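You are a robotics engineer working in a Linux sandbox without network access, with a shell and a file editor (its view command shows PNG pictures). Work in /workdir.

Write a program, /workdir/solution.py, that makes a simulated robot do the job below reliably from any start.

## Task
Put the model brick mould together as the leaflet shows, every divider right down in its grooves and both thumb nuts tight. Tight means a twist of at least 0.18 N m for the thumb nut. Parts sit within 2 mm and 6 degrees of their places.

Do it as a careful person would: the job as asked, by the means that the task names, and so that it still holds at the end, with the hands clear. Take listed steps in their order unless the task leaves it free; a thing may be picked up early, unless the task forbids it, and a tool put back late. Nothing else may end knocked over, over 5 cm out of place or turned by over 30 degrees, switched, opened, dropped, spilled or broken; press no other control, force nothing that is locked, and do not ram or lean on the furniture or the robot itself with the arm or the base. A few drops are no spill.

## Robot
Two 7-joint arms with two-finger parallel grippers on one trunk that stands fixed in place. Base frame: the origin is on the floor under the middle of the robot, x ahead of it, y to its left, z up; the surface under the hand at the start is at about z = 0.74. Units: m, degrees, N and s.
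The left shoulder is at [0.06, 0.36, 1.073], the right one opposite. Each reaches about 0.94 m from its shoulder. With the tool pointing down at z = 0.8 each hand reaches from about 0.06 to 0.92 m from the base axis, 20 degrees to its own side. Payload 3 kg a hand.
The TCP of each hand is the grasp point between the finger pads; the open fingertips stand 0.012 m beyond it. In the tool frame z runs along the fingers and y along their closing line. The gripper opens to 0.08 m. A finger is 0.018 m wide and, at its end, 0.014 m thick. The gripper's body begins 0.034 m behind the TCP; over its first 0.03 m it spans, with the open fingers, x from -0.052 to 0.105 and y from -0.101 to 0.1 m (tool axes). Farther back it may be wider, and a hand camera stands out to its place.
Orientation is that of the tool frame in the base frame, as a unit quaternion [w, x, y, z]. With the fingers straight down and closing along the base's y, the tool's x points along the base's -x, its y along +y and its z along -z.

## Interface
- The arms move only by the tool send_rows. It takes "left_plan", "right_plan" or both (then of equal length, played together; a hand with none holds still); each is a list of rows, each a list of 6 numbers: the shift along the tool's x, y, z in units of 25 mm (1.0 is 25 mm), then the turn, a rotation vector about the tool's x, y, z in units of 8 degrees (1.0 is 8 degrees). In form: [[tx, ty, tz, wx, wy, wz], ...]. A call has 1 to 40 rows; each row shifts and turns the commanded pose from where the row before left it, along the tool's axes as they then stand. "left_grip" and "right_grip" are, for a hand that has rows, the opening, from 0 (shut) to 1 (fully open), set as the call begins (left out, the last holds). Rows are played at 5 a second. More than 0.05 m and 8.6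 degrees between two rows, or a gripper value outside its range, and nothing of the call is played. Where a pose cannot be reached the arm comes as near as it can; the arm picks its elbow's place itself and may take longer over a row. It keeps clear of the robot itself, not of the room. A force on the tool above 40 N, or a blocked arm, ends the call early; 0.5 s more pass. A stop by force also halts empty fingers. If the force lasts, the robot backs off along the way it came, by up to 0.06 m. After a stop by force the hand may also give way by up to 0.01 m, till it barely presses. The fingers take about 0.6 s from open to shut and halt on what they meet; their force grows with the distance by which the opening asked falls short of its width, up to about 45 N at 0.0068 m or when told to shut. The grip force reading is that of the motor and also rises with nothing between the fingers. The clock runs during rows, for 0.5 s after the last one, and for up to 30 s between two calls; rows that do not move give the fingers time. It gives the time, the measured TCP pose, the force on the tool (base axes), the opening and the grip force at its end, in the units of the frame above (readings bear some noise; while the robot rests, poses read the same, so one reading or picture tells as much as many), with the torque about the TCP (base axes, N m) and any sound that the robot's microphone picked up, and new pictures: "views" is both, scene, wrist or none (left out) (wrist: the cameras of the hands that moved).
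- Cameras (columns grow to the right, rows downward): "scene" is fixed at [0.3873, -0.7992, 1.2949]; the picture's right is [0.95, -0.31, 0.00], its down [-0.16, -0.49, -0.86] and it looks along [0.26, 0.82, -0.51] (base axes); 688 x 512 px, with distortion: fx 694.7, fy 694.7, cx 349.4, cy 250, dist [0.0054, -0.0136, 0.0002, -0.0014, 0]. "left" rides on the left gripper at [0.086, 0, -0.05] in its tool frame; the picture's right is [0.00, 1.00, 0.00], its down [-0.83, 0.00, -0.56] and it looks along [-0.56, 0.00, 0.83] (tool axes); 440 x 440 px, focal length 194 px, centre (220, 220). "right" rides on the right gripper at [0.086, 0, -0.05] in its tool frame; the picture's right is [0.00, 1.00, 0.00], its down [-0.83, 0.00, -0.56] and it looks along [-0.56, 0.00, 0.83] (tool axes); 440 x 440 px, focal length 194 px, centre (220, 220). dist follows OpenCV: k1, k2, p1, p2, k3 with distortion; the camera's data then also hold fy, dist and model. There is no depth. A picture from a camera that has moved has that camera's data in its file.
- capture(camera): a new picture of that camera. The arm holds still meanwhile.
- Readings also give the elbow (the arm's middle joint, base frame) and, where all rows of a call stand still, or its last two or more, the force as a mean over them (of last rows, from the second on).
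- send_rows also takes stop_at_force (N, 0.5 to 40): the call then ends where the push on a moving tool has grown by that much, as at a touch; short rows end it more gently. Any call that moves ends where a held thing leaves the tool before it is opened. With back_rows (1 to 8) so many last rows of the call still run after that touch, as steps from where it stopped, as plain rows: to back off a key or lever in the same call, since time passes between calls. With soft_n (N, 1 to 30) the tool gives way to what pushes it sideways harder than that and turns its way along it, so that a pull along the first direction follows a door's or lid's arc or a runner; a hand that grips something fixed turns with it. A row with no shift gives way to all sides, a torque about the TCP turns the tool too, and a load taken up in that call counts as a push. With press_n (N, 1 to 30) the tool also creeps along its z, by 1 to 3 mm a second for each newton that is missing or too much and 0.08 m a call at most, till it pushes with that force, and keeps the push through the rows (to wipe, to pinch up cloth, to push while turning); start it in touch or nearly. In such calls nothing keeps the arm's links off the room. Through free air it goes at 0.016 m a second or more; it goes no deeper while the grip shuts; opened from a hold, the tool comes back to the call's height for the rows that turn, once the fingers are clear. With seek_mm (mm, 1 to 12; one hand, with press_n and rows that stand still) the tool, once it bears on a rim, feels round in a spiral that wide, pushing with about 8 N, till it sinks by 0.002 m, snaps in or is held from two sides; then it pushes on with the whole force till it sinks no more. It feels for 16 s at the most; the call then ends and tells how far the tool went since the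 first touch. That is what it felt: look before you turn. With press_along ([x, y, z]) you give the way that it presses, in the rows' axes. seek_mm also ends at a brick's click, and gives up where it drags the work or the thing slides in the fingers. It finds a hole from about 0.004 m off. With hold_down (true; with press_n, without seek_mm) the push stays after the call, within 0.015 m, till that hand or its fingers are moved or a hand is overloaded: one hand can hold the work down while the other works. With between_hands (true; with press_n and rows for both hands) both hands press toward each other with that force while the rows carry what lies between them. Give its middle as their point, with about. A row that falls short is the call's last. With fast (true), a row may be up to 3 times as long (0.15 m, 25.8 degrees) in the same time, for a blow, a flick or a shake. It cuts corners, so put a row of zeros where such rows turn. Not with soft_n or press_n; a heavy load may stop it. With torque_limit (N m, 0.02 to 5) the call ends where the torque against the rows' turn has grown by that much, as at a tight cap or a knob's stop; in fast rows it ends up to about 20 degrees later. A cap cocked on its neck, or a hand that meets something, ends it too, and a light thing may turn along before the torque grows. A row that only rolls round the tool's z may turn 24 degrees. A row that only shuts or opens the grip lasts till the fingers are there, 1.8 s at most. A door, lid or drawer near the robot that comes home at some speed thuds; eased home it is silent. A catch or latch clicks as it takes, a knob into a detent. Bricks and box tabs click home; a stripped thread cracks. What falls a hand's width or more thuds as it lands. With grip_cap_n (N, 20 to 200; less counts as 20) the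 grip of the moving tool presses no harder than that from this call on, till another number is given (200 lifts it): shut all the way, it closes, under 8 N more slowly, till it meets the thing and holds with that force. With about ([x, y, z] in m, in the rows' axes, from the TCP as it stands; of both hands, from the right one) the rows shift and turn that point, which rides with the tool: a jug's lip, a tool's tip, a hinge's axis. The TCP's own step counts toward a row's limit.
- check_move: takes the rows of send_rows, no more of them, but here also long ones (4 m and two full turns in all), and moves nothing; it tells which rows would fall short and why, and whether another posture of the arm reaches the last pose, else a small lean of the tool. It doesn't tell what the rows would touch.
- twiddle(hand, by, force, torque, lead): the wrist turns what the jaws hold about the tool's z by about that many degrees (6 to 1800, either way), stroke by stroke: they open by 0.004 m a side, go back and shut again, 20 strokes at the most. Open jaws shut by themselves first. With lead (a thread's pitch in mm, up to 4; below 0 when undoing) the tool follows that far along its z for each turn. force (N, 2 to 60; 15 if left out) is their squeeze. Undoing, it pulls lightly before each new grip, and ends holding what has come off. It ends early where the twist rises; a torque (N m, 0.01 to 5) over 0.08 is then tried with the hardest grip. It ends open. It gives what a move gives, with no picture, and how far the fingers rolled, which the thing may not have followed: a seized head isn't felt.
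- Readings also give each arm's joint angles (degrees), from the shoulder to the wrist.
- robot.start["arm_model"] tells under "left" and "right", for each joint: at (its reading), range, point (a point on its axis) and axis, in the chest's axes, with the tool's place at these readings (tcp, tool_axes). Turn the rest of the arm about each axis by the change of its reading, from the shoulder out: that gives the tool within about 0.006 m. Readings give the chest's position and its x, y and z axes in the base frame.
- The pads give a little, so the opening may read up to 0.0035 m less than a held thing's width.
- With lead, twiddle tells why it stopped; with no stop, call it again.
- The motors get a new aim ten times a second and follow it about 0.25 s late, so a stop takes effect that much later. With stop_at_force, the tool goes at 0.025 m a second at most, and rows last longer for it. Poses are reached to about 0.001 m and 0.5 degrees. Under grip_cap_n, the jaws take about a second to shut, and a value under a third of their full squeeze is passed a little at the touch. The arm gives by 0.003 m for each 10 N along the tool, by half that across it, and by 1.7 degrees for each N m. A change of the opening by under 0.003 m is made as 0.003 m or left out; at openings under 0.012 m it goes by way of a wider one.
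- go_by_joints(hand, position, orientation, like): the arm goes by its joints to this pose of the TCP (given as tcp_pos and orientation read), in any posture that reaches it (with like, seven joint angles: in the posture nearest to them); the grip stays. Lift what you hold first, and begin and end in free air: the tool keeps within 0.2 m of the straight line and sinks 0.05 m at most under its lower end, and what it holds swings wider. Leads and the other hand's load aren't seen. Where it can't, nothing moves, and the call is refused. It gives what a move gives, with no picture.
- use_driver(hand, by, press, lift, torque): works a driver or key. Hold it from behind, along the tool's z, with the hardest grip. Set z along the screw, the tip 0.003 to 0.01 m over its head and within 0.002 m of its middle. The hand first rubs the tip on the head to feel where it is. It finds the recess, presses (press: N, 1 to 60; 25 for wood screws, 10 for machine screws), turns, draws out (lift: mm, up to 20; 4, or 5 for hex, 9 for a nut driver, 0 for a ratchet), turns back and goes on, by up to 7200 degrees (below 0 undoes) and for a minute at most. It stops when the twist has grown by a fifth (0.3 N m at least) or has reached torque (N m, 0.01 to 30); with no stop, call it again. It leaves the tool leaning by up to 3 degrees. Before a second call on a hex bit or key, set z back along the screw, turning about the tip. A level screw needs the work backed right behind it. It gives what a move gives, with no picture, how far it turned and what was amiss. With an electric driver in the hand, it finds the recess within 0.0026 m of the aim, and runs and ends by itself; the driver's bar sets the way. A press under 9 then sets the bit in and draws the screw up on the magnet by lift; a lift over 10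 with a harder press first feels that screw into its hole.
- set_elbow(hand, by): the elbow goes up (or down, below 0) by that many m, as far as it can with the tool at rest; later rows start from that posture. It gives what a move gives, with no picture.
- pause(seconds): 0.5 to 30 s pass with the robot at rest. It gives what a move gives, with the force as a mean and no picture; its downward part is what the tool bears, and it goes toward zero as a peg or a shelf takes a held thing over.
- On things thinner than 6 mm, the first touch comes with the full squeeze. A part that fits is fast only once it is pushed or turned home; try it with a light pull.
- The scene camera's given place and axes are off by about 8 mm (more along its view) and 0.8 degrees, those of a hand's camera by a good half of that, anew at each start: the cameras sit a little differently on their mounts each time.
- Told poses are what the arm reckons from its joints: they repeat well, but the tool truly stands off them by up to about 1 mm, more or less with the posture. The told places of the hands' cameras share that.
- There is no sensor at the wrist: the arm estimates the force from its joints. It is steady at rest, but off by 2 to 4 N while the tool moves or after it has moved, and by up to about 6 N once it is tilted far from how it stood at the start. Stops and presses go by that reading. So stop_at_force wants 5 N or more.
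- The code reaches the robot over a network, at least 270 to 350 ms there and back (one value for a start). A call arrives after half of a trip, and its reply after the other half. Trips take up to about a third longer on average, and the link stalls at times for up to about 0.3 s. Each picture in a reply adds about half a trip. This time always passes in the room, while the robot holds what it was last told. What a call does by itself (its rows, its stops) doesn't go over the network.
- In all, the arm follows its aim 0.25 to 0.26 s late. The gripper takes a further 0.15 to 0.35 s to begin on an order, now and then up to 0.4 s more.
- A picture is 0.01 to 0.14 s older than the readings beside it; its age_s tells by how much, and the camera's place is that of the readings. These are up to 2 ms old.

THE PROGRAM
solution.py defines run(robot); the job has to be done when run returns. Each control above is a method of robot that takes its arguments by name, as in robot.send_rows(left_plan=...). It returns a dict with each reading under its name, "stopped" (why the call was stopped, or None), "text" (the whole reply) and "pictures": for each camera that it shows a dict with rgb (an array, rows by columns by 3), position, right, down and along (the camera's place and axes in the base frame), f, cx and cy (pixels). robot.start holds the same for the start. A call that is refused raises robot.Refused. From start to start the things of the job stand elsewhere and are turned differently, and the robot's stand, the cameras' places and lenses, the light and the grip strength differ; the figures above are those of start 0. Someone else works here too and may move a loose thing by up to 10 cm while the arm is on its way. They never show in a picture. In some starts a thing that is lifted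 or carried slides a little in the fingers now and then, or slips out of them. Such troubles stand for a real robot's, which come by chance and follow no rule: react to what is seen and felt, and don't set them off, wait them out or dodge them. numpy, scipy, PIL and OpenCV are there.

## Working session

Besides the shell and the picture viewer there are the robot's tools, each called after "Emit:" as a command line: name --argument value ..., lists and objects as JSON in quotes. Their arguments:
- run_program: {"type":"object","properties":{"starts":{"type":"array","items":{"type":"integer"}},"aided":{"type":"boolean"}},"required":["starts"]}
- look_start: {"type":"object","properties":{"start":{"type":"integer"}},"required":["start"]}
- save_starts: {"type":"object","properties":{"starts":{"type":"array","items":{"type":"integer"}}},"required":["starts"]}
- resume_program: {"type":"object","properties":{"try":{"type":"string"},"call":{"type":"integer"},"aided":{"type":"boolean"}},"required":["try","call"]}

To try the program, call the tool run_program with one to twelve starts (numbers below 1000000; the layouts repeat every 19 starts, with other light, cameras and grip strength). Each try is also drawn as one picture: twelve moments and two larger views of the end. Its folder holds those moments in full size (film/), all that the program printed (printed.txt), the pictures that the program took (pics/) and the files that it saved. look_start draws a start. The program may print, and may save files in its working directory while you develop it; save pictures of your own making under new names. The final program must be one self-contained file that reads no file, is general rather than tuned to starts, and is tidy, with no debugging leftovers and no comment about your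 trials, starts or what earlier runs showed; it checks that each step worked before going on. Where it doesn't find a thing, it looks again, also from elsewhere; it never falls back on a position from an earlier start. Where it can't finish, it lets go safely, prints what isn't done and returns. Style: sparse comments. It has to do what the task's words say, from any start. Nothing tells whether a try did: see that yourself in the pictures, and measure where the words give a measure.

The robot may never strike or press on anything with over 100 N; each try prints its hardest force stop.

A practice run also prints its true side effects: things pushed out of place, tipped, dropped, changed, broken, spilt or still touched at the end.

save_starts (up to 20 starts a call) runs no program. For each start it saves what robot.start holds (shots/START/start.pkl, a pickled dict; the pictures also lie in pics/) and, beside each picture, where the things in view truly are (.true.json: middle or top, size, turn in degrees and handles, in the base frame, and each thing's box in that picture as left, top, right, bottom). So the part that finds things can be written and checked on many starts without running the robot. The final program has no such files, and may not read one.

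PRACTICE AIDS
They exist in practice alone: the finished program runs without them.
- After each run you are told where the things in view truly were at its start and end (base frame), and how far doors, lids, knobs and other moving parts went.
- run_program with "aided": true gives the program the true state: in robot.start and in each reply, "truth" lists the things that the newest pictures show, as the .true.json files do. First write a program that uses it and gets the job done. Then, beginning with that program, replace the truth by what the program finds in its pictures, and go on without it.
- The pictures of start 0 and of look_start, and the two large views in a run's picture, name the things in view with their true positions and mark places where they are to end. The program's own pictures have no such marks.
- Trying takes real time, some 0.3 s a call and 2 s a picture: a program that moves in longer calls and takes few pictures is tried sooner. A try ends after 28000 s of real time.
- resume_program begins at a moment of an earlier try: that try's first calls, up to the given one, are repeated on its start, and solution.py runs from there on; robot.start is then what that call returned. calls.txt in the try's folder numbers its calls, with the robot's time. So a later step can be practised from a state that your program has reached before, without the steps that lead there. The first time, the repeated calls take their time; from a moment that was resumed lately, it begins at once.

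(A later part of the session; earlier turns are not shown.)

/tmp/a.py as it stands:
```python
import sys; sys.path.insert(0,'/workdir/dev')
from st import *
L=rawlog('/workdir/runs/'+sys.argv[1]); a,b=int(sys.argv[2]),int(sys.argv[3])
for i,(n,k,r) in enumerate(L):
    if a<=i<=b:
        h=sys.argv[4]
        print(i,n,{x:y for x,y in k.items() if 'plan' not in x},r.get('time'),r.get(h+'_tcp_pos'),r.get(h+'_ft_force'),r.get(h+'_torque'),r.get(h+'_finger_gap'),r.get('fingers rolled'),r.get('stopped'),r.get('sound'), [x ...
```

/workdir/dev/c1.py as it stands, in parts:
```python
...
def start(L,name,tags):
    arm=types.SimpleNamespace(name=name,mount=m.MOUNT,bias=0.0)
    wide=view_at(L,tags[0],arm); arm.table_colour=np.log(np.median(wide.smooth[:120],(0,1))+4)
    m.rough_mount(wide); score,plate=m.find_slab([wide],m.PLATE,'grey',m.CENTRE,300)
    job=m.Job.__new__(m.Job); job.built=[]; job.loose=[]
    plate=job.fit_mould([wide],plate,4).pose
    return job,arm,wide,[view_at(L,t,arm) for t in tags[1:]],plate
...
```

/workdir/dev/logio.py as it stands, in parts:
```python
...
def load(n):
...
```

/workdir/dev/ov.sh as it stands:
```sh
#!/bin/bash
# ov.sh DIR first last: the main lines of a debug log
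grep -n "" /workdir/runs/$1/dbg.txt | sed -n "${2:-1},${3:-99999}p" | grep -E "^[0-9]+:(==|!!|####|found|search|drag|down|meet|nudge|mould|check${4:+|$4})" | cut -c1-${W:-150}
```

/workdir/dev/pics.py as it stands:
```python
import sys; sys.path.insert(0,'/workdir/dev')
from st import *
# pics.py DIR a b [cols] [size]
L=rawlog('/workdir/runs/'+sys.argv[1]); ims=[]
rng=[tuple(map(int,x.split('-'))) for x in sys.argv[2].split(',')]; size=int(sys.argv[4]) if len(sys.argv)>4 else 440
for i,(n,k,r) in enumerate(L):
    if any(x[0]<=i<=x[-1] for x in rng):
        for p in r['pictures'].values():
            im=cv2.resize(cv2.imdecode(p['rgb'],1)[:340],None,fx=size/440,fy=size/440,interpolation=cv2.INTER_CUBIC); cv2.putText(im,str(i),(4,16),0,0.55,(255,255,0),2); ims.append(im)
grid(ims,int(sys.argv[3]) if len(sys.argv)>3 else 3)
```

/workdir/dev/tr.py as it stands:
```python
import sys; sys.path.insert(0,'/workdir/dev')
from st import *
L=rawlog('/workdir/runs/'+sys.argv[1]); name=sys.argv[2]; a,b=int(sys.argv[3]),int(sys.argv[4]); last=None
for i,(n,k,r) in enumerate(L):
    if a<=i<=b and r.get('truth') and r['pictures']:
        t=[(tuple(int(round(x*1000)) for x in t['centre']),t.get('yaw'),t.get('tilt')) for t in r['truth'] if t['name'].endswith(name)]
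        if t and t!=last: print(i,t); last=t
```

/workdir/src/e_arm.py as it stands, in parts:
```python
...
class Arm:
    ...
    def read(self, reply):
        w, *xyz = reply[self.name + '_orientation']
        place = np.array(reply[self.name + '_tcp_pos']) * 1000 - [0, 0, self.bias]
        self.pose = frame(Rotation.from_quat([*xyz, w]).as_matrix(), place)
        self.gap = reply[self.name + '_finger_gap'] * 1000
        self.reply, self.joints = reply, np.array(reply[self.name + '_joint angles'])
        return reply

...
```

View /workdir/m1.png

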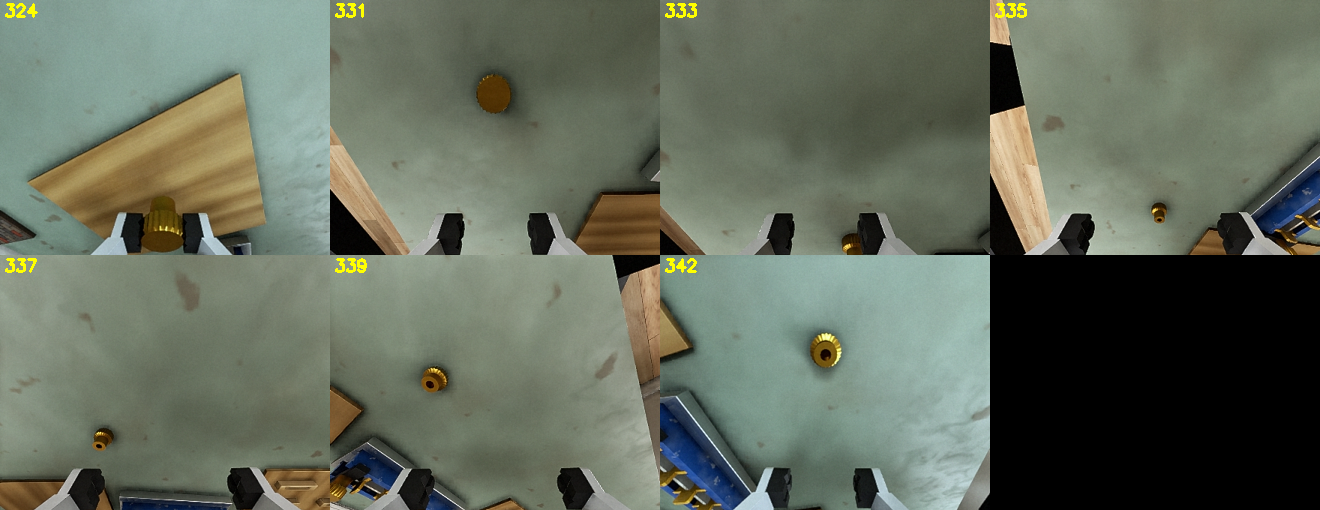

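```bash
cd /workdir; n=$(grep -n "== nut" runs/025_start65/dbg.txt | sed -n 5p | cut -d: -f1); sed -n "$n,\$p" runs/025_start65/dbg.txt | grep -E "^(==|meet|!!|unw|  unw|check left left|  stop left)" | cut -c1-170 | head -60; export OMP_NUM_THREADS=1; python /tmp/a.py 025_start65 367 374 left | cut -c1-200; python dev/pics.py 025_start65 359-382 4 440
```

```text
== nut right pass 993.80
check left left hand would fall short: row 31, 32, 33 (row 31: joint 5, 6 at its end (1 is at the shoulder); short by 0.01 m and 8.0 degrees; another posture of 
meet [499.4  23.7 936.1  20.2  84.6 -30.8] [ 500.6   36.3  936.6 -140.2   68.9  -57.9] [ 0.  -0.  25.5]
  stop left 1047.90 [ 5.4 19.4  0.1] [-2.5, 0.7, 3.2] 38.90 None 
!! the left hand did not get there
  stop left 1051.20 [ 18.  -91.4 -11.4] [-2.2, -0.2, 3.0] 38.90 None 
== nut right pass 1092.20
meet [499.6  23.7 935.2  40.1  68.8 -57.7] [ 500.4   36.3  936.  -160.1   84.4  -30.7] [ 0.  -0.  25.5]
  stop left 1144.90 [ 2.9  8.7 -0.9] [-2.4, -0.5, 3.0] 38.90 None 
!! the left hand did not get there
  stop left 1148.20 [ 17.9 -91.3 -10. ] [-2.1, -1.2, 2.2] 38.90 None 
  stop left 1156.30 [ -9.7 -32.2   0.9] [-1.1, -1.7, 3.8] 38.90 None 
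!! the left hand did not get there
check left left hand would fall short: row 12, 18, 19, 20, 21, 22, 23 (row 12: the arm can't take that pose from this posture; short by 0.008 m and 5.0 degrees; 
unwind left [-111.3   57.4  108.2  162.1   45.3   -9.7 -173.4] [ 519.7  350.5 1020.4 -109.5   58.2  -20.9]
  unwound [ -1.9  -6.5   8.  117.2   1.2  69.2   5.8] [ 579.8  300.2 1132.6    0.2   -0.2   -0.1] None
== nut right pass 1191.70
meet [499.4  23.4 935.   40.1  68.9 -57.8] [ 500.6   36.6  936.  -160.1   84.5  -30.8] [ 0.  -0.  25.5]
  stop left 1244.00 [ 3.4 13.  -0.3] [-1.8, 0.3, 2.4] 38.90 None 
!! the left hand did not get there
  stop left 1247.30 [ 18.6 -91.6 -11.4] [-1.5, -2.1, 2.4] 38.90 None 
  stop left 1255.30 [ -9.8 -29.9   0.6] [-0.4, -1.2, 4.2] 38.90 None 
!! the left hand did not get there
check left left hand would fall short: row 17, 18, 19, 20, 21, 22, 23 (row 17: joint 5, 6 at its end (1 is at the shoulder); short by 0.009 m and 6.0 degrees; an
unwind left [-111.2   56.4  108.3  162.9   41.5  -11.2 -168. ] [ 519.6  349.  1020.9 -108.    57.3  -20.9]
  unwound [ -1.   -6.2   7.3 116.9   0.8  69.5   6.1] [ 580.   300.1 1131.6    0.2    0.1    0.2] None
== nut right pass 1291.80
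meet [499.5  23.7 935.   40.3  68.8 -57.8] [ 500.5   36.3  936.  -160.3   84.4  -30.7] [ 0.  -0.  25.5]
  stop left 1344.00 [4.6 8.5 0.3] [-0.7, -0.5, 2.5] 38.90 None 
!! the left hand did not get there
  stop left 1347.30 [ 17.8 -90.8 -10.1] [-0.7, -0.3, 3.3] 38.90 None 
  stop left 1355.30 [-10.3 -31.6   1.1] [-0.2, -0.7, 3.4] 38.90 None 
!! the left hand did not get there
check left left hand would fall short: row 17, 18, 19, 20, 21, 22, 23 (row 17: joint 5, 6 at its end (1 is at the shoulder); short by 0.009 m and 6.0 degrees; an
unwind left [-111.5   56.5  108.1  162.8   41.4  -10.2 -168.6] [ 519.8  349.8 1020.8 -108.7   57.6  -21. ]
  unwound [ -0.1  -6.5   6.4 117.4   0.8  68.9   6.2] [ 579.8  299.8 1131.8    0.2   -0.    -0.2] None
== nut right pass 1391.50
meet [499.7  23.8 935.5  40.1  69.  -57.9] [ 500.3   36.2  936.1 -160.1   84.6  -30.8] [ 0.  -0.  25.5]
  stop left 1443.10 [ 3.2 12.6  0.5] [-0.9, -0.6, 3.5] 38.90 None 
!! the left hand did not get there
  stop left 1446.50 [ 19.6 -91.5 -11. ] [-1.2, -1.4, 3.9] 38.90 None 
  stop left 1454.70 [-10.4 -28.4   1.5] [-1.1, -2.0, 1.7] 38.90 None 
!! the left hand did not get there
check left left hand would fall short: row 16, 17, 18, 19, 20, 21, 22 (row 16: joint 5, 6 at its end (1 is at the shoulder); short by 0.008 m and 5.0 degrees; an
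unwind left [-111.3   55.2  109.3  162.7   43.2  -11.2 -167.9] [ 519.5  349.  1021.2 -107.4   56.5  -20.9]
  unwound [ -3.7  -6.4   9.8 117.1   1.2  69.2   5.5] [ 580.2  300.3 1132.2   -0.1   -0.1   -0.1] None
367 send_rows {} 950.2 [0.503, 0.0654, 0.9353] [-2.8, 0.9, 2.3] [0.18, -0.03, 0.35] 0.04 None None None []
368 capture {'camera': 'left'} None None None None None None None None []
369 send_rows {} 952.1 [0.5029, 0.0601, 0.935] [-3.3, 1.2, 2.6] [0.3, -0.09, 0.42] 0.04 None None None []
370 send_rows {'stop_at_force': 7} 954.5 [0.5023, 0.0396, 0.9344] [-2.6, 0.7, 2.3] [0.21, -0.08, 0.36] 0.04 None None None []
371 send_rows {'left_grip': 0.3675} 956.4 [0.5023, 0.0397, 0.9345] [-2.8, 0.8, 3.0] [0.22, -0.02, 0.35] 0.0302 None None None []
372 send_rows {'left_grip': 0.0} 962.6 [0.5022, 0.0396, 0.9346] [-5.8, 1.9, 3.4] [0.18, 0.49, 0.35] 0.029 None None None []
373 send_rows {'left_grip': 0.4925} 964.4 [0.5027, 0.0393, 0.9346] [-2.8, -0.4, 2.1] [0.23, -0.12, 0.45] 0.0389 None None None []
374 send_rows {} 966.9 [0.506, 0.1393, 0.936] [-1.4, -1.1, 2.3] [0.25, -0.17, 0.28] 0.0389 None None None []
```

View /workdir/m1.png

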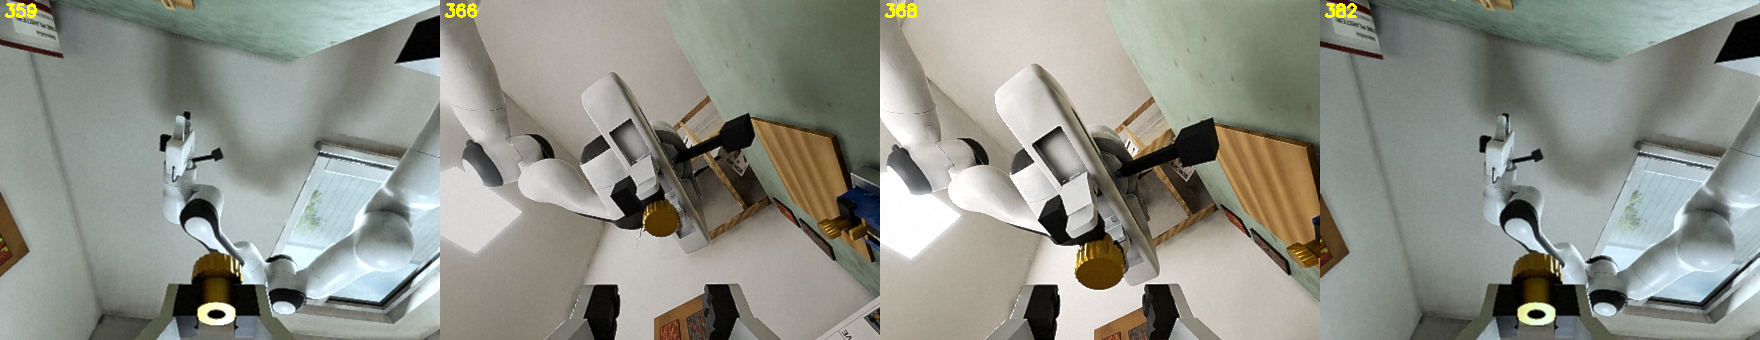

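```bash
cd /workdir; cat > dev/meets.py <<'E'
import sys,glob,re,os
for f in sorted(glob.glob('/workdir/runs/*/dbg.txt')):
    L=open(f).read().split('\n'); last=None; seen=set()
    for i,l in enumerate(L):
        if l.startswith('== '): last=l.split()[1:3]
        if l.startswith('meet'):
            res='?'; tk=0
            for m in L[i+1:i+60]:
                tk+=m.startswith('tuck')
                if m.startswith('!!'): res=m[3:40]; break
                if m.startswith('  taken') and not L[L.index(m,i)+1].startswith('!!'): res='ok'; break
            v=[[float(x) for x in g.split()] for g in re.findall(r'\[([^\]]*)\]',l)]
            key=(last[0],round(v[0][3]/10),round(v[1][3]/10),res)
            if key in seen: continue
            seen.add(key)
            print(f.split('/')[-2],last,'giver',np if 0 else [round(x) for x in v[0][3:]],'taker',[round(x) for x in v[1][3:]],'tucks',tk,res)
E
python dev/meets.py | cut -c1-150; cat dev/fk.py; python - <<'E'
import pickle
s=pickle.load(open('/workdir/shots/500/start.pkl','rb'))
m=s['arm_model']['left']
print(m if not isinstance(m,dict) else {k:v for k,v in m.items()})
E
```

```text
010_start26 ['divider', 'right'] giver [82, 22, -43] taker [-82, -22, -43] tucks 0 ok
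012_start21 ['divider', 'right'] giver [90, 0, -45] taker [-90, 0, -45] tucks 0 ok
013_start40 ['divider', 'right'] giver [90, 0, -45] taker [-90, 0, -45] tucks 0 ok
013_start41 ['spine', 'left'] giver [-60, -45, -78] taker [60, 45, -78] tucks 0 ok
013_start41 ['rail', 'left'] giver [40, -69, 58] taker [140, -69, -58] tucks 0 ok
013_start41 ['rail', 'left'] giver [-173, 47, 10] taker [8, 43, -22] tucks 0 ok
013_start42 ['nut', 'right'] giver [65, 69, -58] taker [-75, 16, -88] tucks 0 ok
013_start44 ['spine', 'right'] giver [172, -43, -22] taker [-172, 43, -22] tucks 0 ok
013_start44 ['rail', 'right'] giver [163, -37, -44] taker [-148, 25, -52] tucks 0 ok
014_start46 ['divider', 'right'] giver [90, 0, -45] taker [-90, 0, -45] tucks 0 ok
014_start48 ['divider', 'left'] giver [-90, 0, -45] taker [90, 0, -45] tucks 0 ok
014_start49 ['rail', 'right'] giver [162, -37, -44] taker [-148, 24, -52] tucks 0 the rail slipped out of the fingers
014_start49 ['rail', 'left'] giver [-15, -43, -12] taker [180, -45, 0] tucks 0 ok
014_start49 ['divider', 'left'] giver [-82, -22, -43] taker [-8, 43, 22] tucks 0 ok
014_start49 ['divider', 'right'] giver [90, 0, -30] taker [-90, 0, -60] tucks 0 ok
014_start49 ['divider', 'right'] giver [82, 22, -43] taker [-82, -22, -43] tucks 0 ok
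014_start49 ['nut', 'right'] giver [60, 45, -78] taker [-150, 78, -45] tucks 0 ok
014_start50 ['divider', 'left'] giver [-82, -22, -43] taker [-8, 43, 22] tucks 0 ok
014_start50 ['divider', 'right'] giver [82, 22, -43] taker [-82, -22, -43] tucks 0 ok
014_start51 ['divider', 'right'] giver [82, 22, -43] taker [-82, -22, -43] tucks 0 ok
014_start51 ['divider', 'right'] giver [90, 0, -45] taker [-90, 0, -45] tucks 0 ok
015_start56 ['spine', 'left'] giver [0, -45, 0] taker [0, 45, 0] tucks 0 ok
017_start53 ['divider', 'right'] giver [90, 0, -45] taker [-90, 0, -45] tucks 0 ok
017_start55 ['divider', 'left'] giver [-90, 0, -45] taker [90, 0, -45] tucks 0 ok
017_start57 ['bar', 'left'] giver [-1, -60, -1] taker [91, -1, -60] tucks 0 ok
import sys; sys.path.insert(0,'/workdir/dev')
from st import *
def fk(M,q):
    T=np.eye(4)
    for a,p,ax,v in zip(M['at'],M['point'],M['axis'],q):
        p=np.array(p)*1000; T=T@m.shift(*p)@m.twist(np.r_[0,0,0,np.array(ax)*(v-a)])@m.shift(*-p)
    return m.shift(z=1073)@T@m.frame(np.array(M['tool_axes']).T,np.array(M['tcp'])*1000)
if __name__=='__main__':
    L=rawlog('/workdir/runs/017_start57'); M=L[0][2]['arm_model']['right']
    a=np.array(L[443][2]['right_joint angles']); b=np.array(L[0][2]['right_joint angles']); print(a,b,L[0][2]['right_tcp_pos'])
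    for t in np.linspace(0,1,11):
        T=fk(M,a+(b-a)*t); print(T[:3,3],T[:3,2])
{'at': [6.65, -19.0, 7.36, 136.88, 2.7, 61.98, 12.35], 'range': [[-164.0, 164.0], [-99.0, 99.0], [-164.0, 164.0], [6.0, 174.0], [-164.0, 164.0], [-33.0, 179.0], [-209.0, 119.0]], 'point': [[0.06, 0.36, 0.0], [0.06, 0.36, 0.0], [-0.0422, 0.3719, 0.2988], [0.0335, 0.3525, 0.3254], [0.4016, 0.2679, 0.2179], [0.4016, 0.2679, 0.2179], [0.4876, 0.249, 0.1109]], 'axis': [[0.0, 0.0, -1.0], [0.1159, 0.9933, 0.0], [0.3233, -0.0377, -0.9455], [0.2353, 0.971, 0.0417], [-0.8625, 0.1888, 0.4695], [0.2139, 0.9769, 0.0001], [-0.0003, 0.0, 1.0]], 'slides': [False, False, False, False, False, False, False], 'tcp': [0.4877, 0.249, 0.0109], 'tool_axes': [[-1.0, -0.0001, -0.0003], [-0.0001, 1.0, 0.0], [0.0003, 0.0, -1.0]]}Traceback (most recent call last):
  File "/workdir/dev/meets.py", line 12, in <module>
    v=[[float(x) for x in g.split()] for g in re.findall(r'\[([^\]]*)\]',l)]
        ~~~~~^^^
ValueError: could not convert string to float: '0.2471,'
```

```bash
cd /workdir; W=190 dev/ov.sh 025_start66 1 9999 'judge|  shut|  depth|  stop.*None$' | head -120
```

```text
7:found divider [718.9 392.6 769.1] 0 top 595 q 0.70
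8:found divider [590.4 458.3 769.7] 0 top 440 q 0.58
9:found divider [655.7 455.5 769.2] 0 top 369 q 0.65
10:found divider [651.6 334.6 769.1] 0 top 301 q 0.61
11:found divider [586.1 337.6 768.9] 0 top 291 q 0.57
13:found spine [794.4 389.6 763.9] 0 top 1783 q 0.74
15:found rail [ 820.4 -170.3  761.9] 0 top 5236 q 0.81
17:found rail [ 754.9 -170.1  762.2] 0 top 4539 q 0.79
18:found nut [ 663.1 -255.   761. ] 0 top 787 q 0.78
19:found nut [ 603.7 -204.   760.9] 0 top 380 q 0.71
20:found bar [640.2 -78.3 751.4] 0 top 992 q 0.79
21:found bar [ 639.4 -138.6  751.6] 0 top 749 q 0.76
22:== spine left direct 75.30
26:  shut -0.15 3.70
28:!! the spine slipped out of the fingers
29:search spine [779.3 352.3 837.3]
32:found spine [793.8 390.4 764.1] 0 top 1664 q 0.72
33:== spine left direct 120.60
37:  shut 0.00 3.60
39:!! the spine slipped out of the fingers
40:search spine [754.3 285.1 837.5]
44:found spine [771.9 333.2 762.9] 0 top 2029 q 0.67
45:== spine left direct 156.70
49:  shut -0.11 3.60
56:  depth [0.3 0.5 1.2] F [-3.1, 1.4, 7.5]
57:judge spine 84 [-0.2  0.1  0.1 -0.4 -0.1 -0.1] apart 0.4 q [0.4, 0.12, 0.08] | plate err [ 1.4 -0.7  0.3] rel err [-0.3  0.1  0.8] true [ 0. -0. 25.]
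59:judge spine 88 [-0.1  0.2 -0.5  0.3  0.6  0. ] apart 1.5 q [0.48, 0.14, 0.02] | plate err [ 1.4 -0.7  0.3] rel err [-0.2  0.2  0.2] true [ 0. -0. 25.]
60:== rail right direct 39.50
64:  shut 0.28 11.70
71:  depth [0.2 0.3 2.6] F [-1.8, -3.4, 7.8]
75:  depth [0.7 0.2 1.5] F [-0.6, -3.7, 9.7]
79:  depth [ 0.9  0.1 -0.2] F [1.1, -3.5, 9.5]
80:mould [690.9  99.8 741.7] -99.62 0.8217332 0.22
81:mould [691.4  99.5 741.5] 80.65 0.8237955 0.21
82:!! the rail is not in its seat
83:judge spine 127 [-0.3 -3.1  0.6 13.  -0.2 -0.1] apart 6.8 q [0.03, -0.15, 0.21] | plate err [-1.1 -2.6 -0.5] rel err [ 0.2 -0.   0.3] true [-0.5 -3.1 26. ]
84:nudge right [-0.3 -6.4 40.4] [742.2 110.4 819.7  80.6 -35.   -0. ]
85:judge spine 133 [ 0.1  0.2  0.9 -0.1  0.  -0.1] apart 1.1 q [0.36, 0.08, 0.06] | plate err [-1.1 -2.6 -0.5] rel err [1.1 0.3 1.6] true [-1.  -0.2 25. ]
86:search rail [716.   95.5 752.7]
88:found rail [663.9 103.5 767.6] 3 top 3708 q 0.66
89:== rail right direct 323.90
94:  shut 13.63 18.00
95:!! the rail was missed
96:judge spine 150 [ 0.6 -0.   2.   0.2  0.5 -0.1] apart 2.8 q [0.4, 0.08, 0.07] | plate err [-1.1 -2.6 -0.5] rel err [ 0.6 -0.   2.7] true [ 0.  0. 25.]
97:search rail [664.3 102.7 768.3]
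99:found rail [663.7 103.4 767.5] 1 top 5045 q 0.63
100:== rail right direct 370.60
105:  shut 11.83 18.30
106:!! the rail was missed
107:judge spine 167 [ 0.2 -0.2  2.1 -0.2  0.7 -0.1] apart 3.2 q [0.39, -0.02, 0.06] | plate err [-1.1 -2.6 -0.5] rel err [ 0.2 -0.2  2.8] true [ 0.  0. 25.]
108:search rail [664.8 102.  768.9]
110:found rail [663.1 104.3 769.8] 0 top 4958 q 0.51
111:== rail right direct 415.40
115:  shut 0.28 11.60
122:  depth [ 0.4 -0.2  0.6] F [1.5, -1.0, 1.8]
123:mould [691.4  99.4 741.2] 80.22 0.82560384 0.23
124:judge rail 201 [ 0.1  0.3 -0.1  0.8  0.  -0.1] apart 0.6 q [0.5] | plate err [-1.2 -0.7 -0.3] rel err [-0.1  0.4  0.6] true [-0.1 24.3 25. ]
126:judge spine 205 [-0.3 -2.9 -0.1 13.   0.2 -0.1] apart 6.4 q [0.08, -0.07, 0.19] | plate err [-1.2 -0.7 -0.3] rel err [ 0.1  0.2 -0.4] true [-0.4 -3.1 26. ]
127:nudge right [-0.3 -6.2 39.7] [740.1 110.1 819.2  80.2 -35.   -0.1]
128:judge spine 214 [-0.2  0.1 -0.4 -1.2 -0.2 -0.1] apart 0.9 q [0.39, 0.03, 0.03] | plate err [-1.2 -0.7 -0.3] rel err [-0.3  0.1  0.3] true [ 0. -0. 25.]
129:== rail right direct 515.00
133:  shut -0.80 11.60
140:  depth [ 0.1 -0.   0.8] F [1.0, -1.8, 4.8]
141:judge rail 233 [-0.  -0.3 -0.  -0.4  0.   0.1] apart 0.5 q [0.57] | plate err [-1.2 -0.9 -0.4] rel err [-0.5  0.1  0.8] true [  0.4 -25.4  24.9]
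143:judge spine 237 [ -0.2   3.    0.5 -14.2  -0.2  -0.1] apart 6.8 q [0.09, 0.26, -0.09] | plate err [-1.2 -0.9 -0.4] rel err [0.3 0.1 0.2] true [-0.5  2.9 26. ]
144:nudge right [-0.3  6.6 40.3] [716.4 114.1 819.7  80.  -35.1  -0.1]
145:judge spine 246 [ 0.2  0.1  2.3  0.4  0.9 -0. ] apart 3.7 q [0.39, -0.0, 0.02] | plate err [-1.2 -0.9 -0.4] rel err [0.2 0.1 3. ] true [ 0.  -0.1 25. ]
146:== divider left direct 439.90
149:  shut -0.15 19.20
157:  depth [0.4 0.1 1.2] F [0.3, 0.0, 6.2]
158:judge divider 267 [ 0.3 -0.2  0.9  0.1  0.3 -0.1] apart 1.1 q [0.54] | plate err [-1.8  0.1  0.1] rel err [0.4 0.5 1.6] true [-76.2  -0.3  34.9]
159:== divider left direct 631.90
162:  shut 0.26 19.20
170:  depth [-0.  -0.3  0.7] F [-0.9, 0.9, 7.3]
171:judge divider 289 [-0.3  0.   0.7  0.3  0.1 -0.1] apart 0.9 q [0.54] | plate err [-1.6  0.5  0.6] rel err [0.5 0.4 1.3] true [-38.5  -0.7  34.9]
172:== divider left direct 676.10
175:  shut -0.11 19.20
183:  depth [ 0.3 -0.3  0.7] F [-2.3, -1.2, 7.0]
184:judge divider 311 [ 0.2 -0.8  1.6  0.6 -0.2 -0.2] apart 2.1 q [0.49] | plate err [-1.9  0.6  0.8] rel err [0.9 0.1 2.1] true [-0.1  0.1 35. ]
185:== divider left direct 720.60
188:  shut -0.02 19.20
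196:  depth [ 0.  -0.1  0.1] F [-3.8, 1.1, 9.0]
197:judge divider 333 [-0.2  0.2  0.3  0.4 -0.2 -0.2] apart 0.5 q [0.52] | plate err [-1.8  0.7  0.8] rel err [ 0.3  0.4 -0.4] true [37.5 -0.6 36.1]
198:== divider left direct 766.50
201:  shut -0.00 19.20
209:  depth [-0.2  0.   0.2] F [-2.5, 0.9, 7.0]
210:judge divider 355 [-0.1  0.3  0.1 -0.1  0.1 -0.6] apart 0.5 q [0.52] | plate err [-1.8  0.9  0.9] rel err [ 0.7 -0.   0.4] true [75.  -0.1 35.2]
211:== bar right direct 588.80
214:  shut 0.54 73.00
224:  depth [-0.1 -0.  -1.1] F [2.4, 1.5, 9.1]
225:judge bar 377 [-0.2  0.7 -1.   0.  -0.1 -0.2] apart 1.3 q [0.36] | plate err [-0.1 -0.4 -0.6] rel err [ 0.8 -0.4 -0.3] true [-98.5   0.2  40. ]
226:== bar left direct 818.90
229:  shut -0.25 73.00
239:  depth [0.1 0.  3.6] F [-0.9, 0.6, 1.0]
244:  depth [ 0.6 -0.8  0.1] F [-3.7, 1.9, 7.3]
245:judge bar 401 [-0.9 -0.1 -0.4 -1.9 -0.8 -0.6] apart 1.6 q [0.48] | plate err [-2.   1.1  0.9] rel err [ 0.6 -0.8  0.2] true [96.5 -0.1 40.1]
246:== nut right direct 862.90
249:  shut -0.07 25.40
259:  depth [-0.3  0.1  7.9] F [1.0, 0.9, 2.1]
263:judge nut 431 [ 0.3  0.4 -0.8 -1.5  1.5 -0. ] apart 1.3 q [0.46] | plate err [-0.7 -0.6 -1. ] rel err [ 0.7  0.1 -0.3] true [-97.4   0.3  58.2]
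264:== nut right stage 1145.20
267:  shut -0.01 25.40
270:down nut [470.  30. 740.] 0.00 [470.4  29.6 764.7 120.   -0.1  -2. ] left 6.9
271:== nut left direct 922.40
274:  shut 0.54 25.40
282:  depth [0.6 0.2 7.7] F [-1.5, 0.8, 1.0]
293:judge nut 489 [-0.1  0.3 -0.7 -2.1  0.1  0. ] apart 1.1 q [0.59] | plate err [-1.7  0.5  0.5] rel err [-0.  -0.  -0.1] true [96.9  0.3 58.1]
294:!! the nut is not right down
295:== nut left direct 1943.50
298:  shut -0.22 25.40
305:judge nut 515 [-0.6 -0.5 -0.5  2.1 -1.2  0. ] apart 1.4 q [0.58] | plate err [-0.9  1.1  0.6] rel err [-0.2 -0.6  0. ] true [96.7  0.1 58.2]
```

```bash
cd /workdir; sed -n 64,95p runs/025_start66/dbg.txt | cut -c1-200; cat dev/sn.py | head -60; export OMP_NUM_THREADS=1; python dev/tr.py 025_start66 plate 84 130;  python dev/tr.py 025_start66 rail 100 150; python dev/pics.py 025_start66 108-127 4 440
```

```text
  shut 0.28 11.70
  load 99 [-0.2  0.1  2.   0.   0.9 -0. ] q 0.80
  plate [-0.2  1.3 -0.5 -0.   0.1  0.2] q 0.51 | plate err [ 1.3  0.6 -0.2] rel err [ 1.   0.  -0.5] true [ 23.8 -26.4  84. ]
  load 102 [ 0.1  0.1  0.7  0.   0.2 -0. ] q 0.61
  plate [ 0.5 -0.2  0.1 -0.  -0.   0. ] q 0.42 | plate err [ 1.7  0.4 -0.1] rel err [ 1.2 -0.4  0.6] true [ -0.9 -24.5  36. ]
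  load 105 [ 0.1  0.1  0.8 -0.   0.  -0.1] q 0.53
  plate [-0.2 -0.2 -0.1  0.1  0.   0. ] q 0.42 | plate err [ 1.5  0.3 -0.2] rel err [ 1.1 -0.2  0.3] true [ -0.9 -24.5  28. ]
  depth [0.2 0.3 2.6] F [-1.8, -3.4, 7.8]
  stop right 255.50 [-0.1  0.1  4.4] [-0.6, -3.7, 9.7] 11.70 None press
  load 107 [ 0.2  0.1  1.7 -0.   0.6 -0.1] q 0.51
  plate [-0.1 -0.2  0.2  0.  -0.   0. ] q 0.42 | plate err [ 1.4  0.1 -0. ] rel err [ 1.6 -0.3 -0.8] true [ -0.9 -24.5  28. ]
  depth [0.7 0.2 1.5] F [-0.6, -3.7, 9.7]
  stop right 265.10 [ 0.1  0.7 -1.9] [1.1, -3.5, 9.5] 11.70 None press
  load 109 [0.3 0.1 1.2 0.  0.8 0. ] q 0.55
  plate [-0.5  0.4 -0.3 -0.   0.   0.1] q 0.41 | plate err [ 1.8  0.6 -0.3] rel err [ 0.8 -0.6  0.5] true [  0.1 -24.3  25. ]
  depth [ 0.9  0.1 -0.2] F [1.1, -3.5, 9.5]
mould [690.9  99.8 741.7] -99.62 0.8217332 0.22
mould [691.4  99.5 741.5] 80.65 0.8237955 0.21
!! the rail is not in its seat
judge spine 127 [-0.3 -3.1  0.6 13.  -0.2 -0.1] apart 6.8 q [0.03, -0.15, 0.21] | plate err [-1.1 -2.6 -0.5] rel err [ 0.2 -0.   0.3] true [-0.5 -3.1 26. ]
nudge right [-0.3 -6.4 40.4] [742.2 110.4 819.7  80.6 -35.   -0. ]
judge spine 133 [ 0.1  0.2  0.9 -0.1  0.  -0.1] apart 1.1 q [0.36, 0.08, 0.06] | plate err [-1.1 -2.6 -0.5] rel err [1.1 0.3 1.6] true [-1.  -0.2 25. ]
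search rail [716.   95.5 752.7]
  ways [(179, 2, 0), (-28, 178, 0), (109, 178, -1), (46, 2, 0)]
found rail [663.9 103.5 767.6] 3 top 3708 q 0.66
== rail right direct 323.90
pick rail right 143 False q 0.58 [-0.   0.5  0.  -3.5  0.4 -0. ] hand [663.3 103.7 781.6  80.   -2.7   0.3] open 18 [ 0.   0.  28.5]
  near q 0.58 0.57 [ 0.8 -0.3  0.7 -0.1 -0.1  0.1] [ 0.8 -0.   0.6  0.5 -0.1  0.1]
  ways 63 0 [-9, 37, 18]
  stop right 361.20 [ 0.8  0.5 13.6] [2.5, -0.5, 0.2] 18.00 stopped in row 6 (right hand): the force on the tool changed by as much as was asked; the  
  shut 13.63 18.00
!! the rail was missed
import sys,time; sys.path.insert(0,'/workdir/dev')
from st import *
m.note=lambda *a:None; m.snapshot=lambda *a:None
class Run:
    def __init__(s,name):
        s.d='/workdir/runs/'+name; s.name=name; s.L=rawlog(s.d); s.snaps=[]
        with open(s.d+'/snap.pkl','rb') as f:
            while True:
                try: s.snaps.append(pickle.load(f))
                except EOFError: break
    def job(s,call):
        d=[x for x in s.snaps if x['call']<=call] or s.snaps[:1]; d=d[-1]
        job=m.Job(types.SimpleNamespace(start=s.L[0][2])); m.restore(job,d); return job
    def views(s,job,tags):
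        out=[]
        for t in tags:
            if s.L[t][2]['pictures'] and t: out.append(view_at(s.L,t,job.arms['left' in s.L[t][2]['pictures']]))
        return out
def truth_pose(v,shape,near):
    c=[t for t in v.truth if t['name'].endswith(shape.name)]
    t=min(c,key=lambda t:np.linalg.norm(np.array(t['centre'])*1000-near)); return np.array(t['centre'])*1000,t['yaw'],t['tilt']
import re
def pseudo(d):
    """a first snapshot for runs that kept none"""
    S=states(d); txt=open(d+'/dbg.txt').read(); num=lambda s:[float(x) for x in re.findall(r'-?\d+\.?\d*',s)]
    fixed=[('desk',m.shift(z=740))]
    for l in txt.split('\n'):
        if l.startswith('board'): v=num(l); fixed.append(('board',m.upright(v[1],v[2],740,v[4])))
        if l.startswith('leaflet'): v=num(l); lf=m.upright(*v[:4])@m.turn('y',34); fixed.append(('leaflet',lf))
    arms=[]
    for n in('right','left'):
        s=next(s for s in S if s.arm==n); arms.append(dict(mount=s.mount,skew=getattr(s,'skew',np.zeros(6)),bias=s.bias,table_colour=s.colour))
    return dict(call=34,plate=S[0].plate,leaflet=lf,fixed=fixed,loose=[],built=[],todo=[(s.name,T) for s,T in m.SEATS],last_seen=None,arms=arms)
_init=Run.__init__
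def init(s,name):
    if glob.glob('/workdir/runs/'+name+'/snap.pkl'): return _init(s,name)
    s.d='/workdir/runs/'+name; s.name=name; s.L=rawlog(s.d); s.snaps=[pseudo(s.d)]; s.only_first=True
Run.__init__=init
def surveys(R):
    """(tags, centre, distance) of each set of three views about one point"""
    caps=[(i,h,p) for i,(n,k,r) in enumerate(R.L) if i for h,p in r['pictures'].items()]; out=[]; k=0
    while k+2<len(caps):
        t=caps[k:k+3]; P=[np.array(p['position'])*1000 for _,_,p in t]; A=[np.array(p['along']) for _,_,p in t]
        D=[(750-p[2])/a[2] for p,a in zip(P,A)]; C=[p+d*a for p,d,a in zip(P,D,A)]; Y=[np.degrees(np.arctan2(a[1],a[0])) for a in A]
        if len({h for _,h,_ in t})==1 and t[2][0]-t[0][0]<7 and min(D)>170 and np.ptp(D)<12 and np.ptp(C,axis=0).max()<70 and all(abs(m.wrap(Y[i]-Y[i+1]))>35 for i in(0,1)):
            out.append(([i for i,_,_ in t],np.median(C,0),np.mean(D))); k+=3
        else: k+=1
    return out
def cases(R):
    for tags,c,D in surveys(R):
        first=tags[0]<R.snaps[0]['call']
        if not first and getattr(R,'only_first',0): return
        job=R.job(tags[0])
        if first: job.loose=[]; job.fixed=[(s,T) for s,T in job.fixed if s not in m.HOLDERS.values()]
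        V=R.views(job,tags); shapes=list(m.PARTS[1:]+m.PARTS[:1]) if first else [job.todo[0][0]]; rad=170 if first else 0.7*D
        if first: c=min((T[:3,3] for s,T in job.fixed if s is m.BOARD),key=lambda p:np.linalg.norm(p-c))
        true={}
        for v in V:
            for t in v.truth or []:
                for s in m.PARTS:
84 [((689, 100, 768), -100.0, 0)]
109 [((689, 101, 768), -100.0, 0)]
102 [((665, 105, 778), -99.0, 1), ((819, -170, 762), -90.0, 0)]
105 [((665, 105, 770), -100.0, 1), ((819, -170, 762), -90.0, 0)]
109 [((665, 105, 767), -100.0, 0), ((819, -170, 762), -90.0, 0)]
112 [((664, 105, 767), -100.0, 0), ((819, -170, 762), -90.0, 0)]
```

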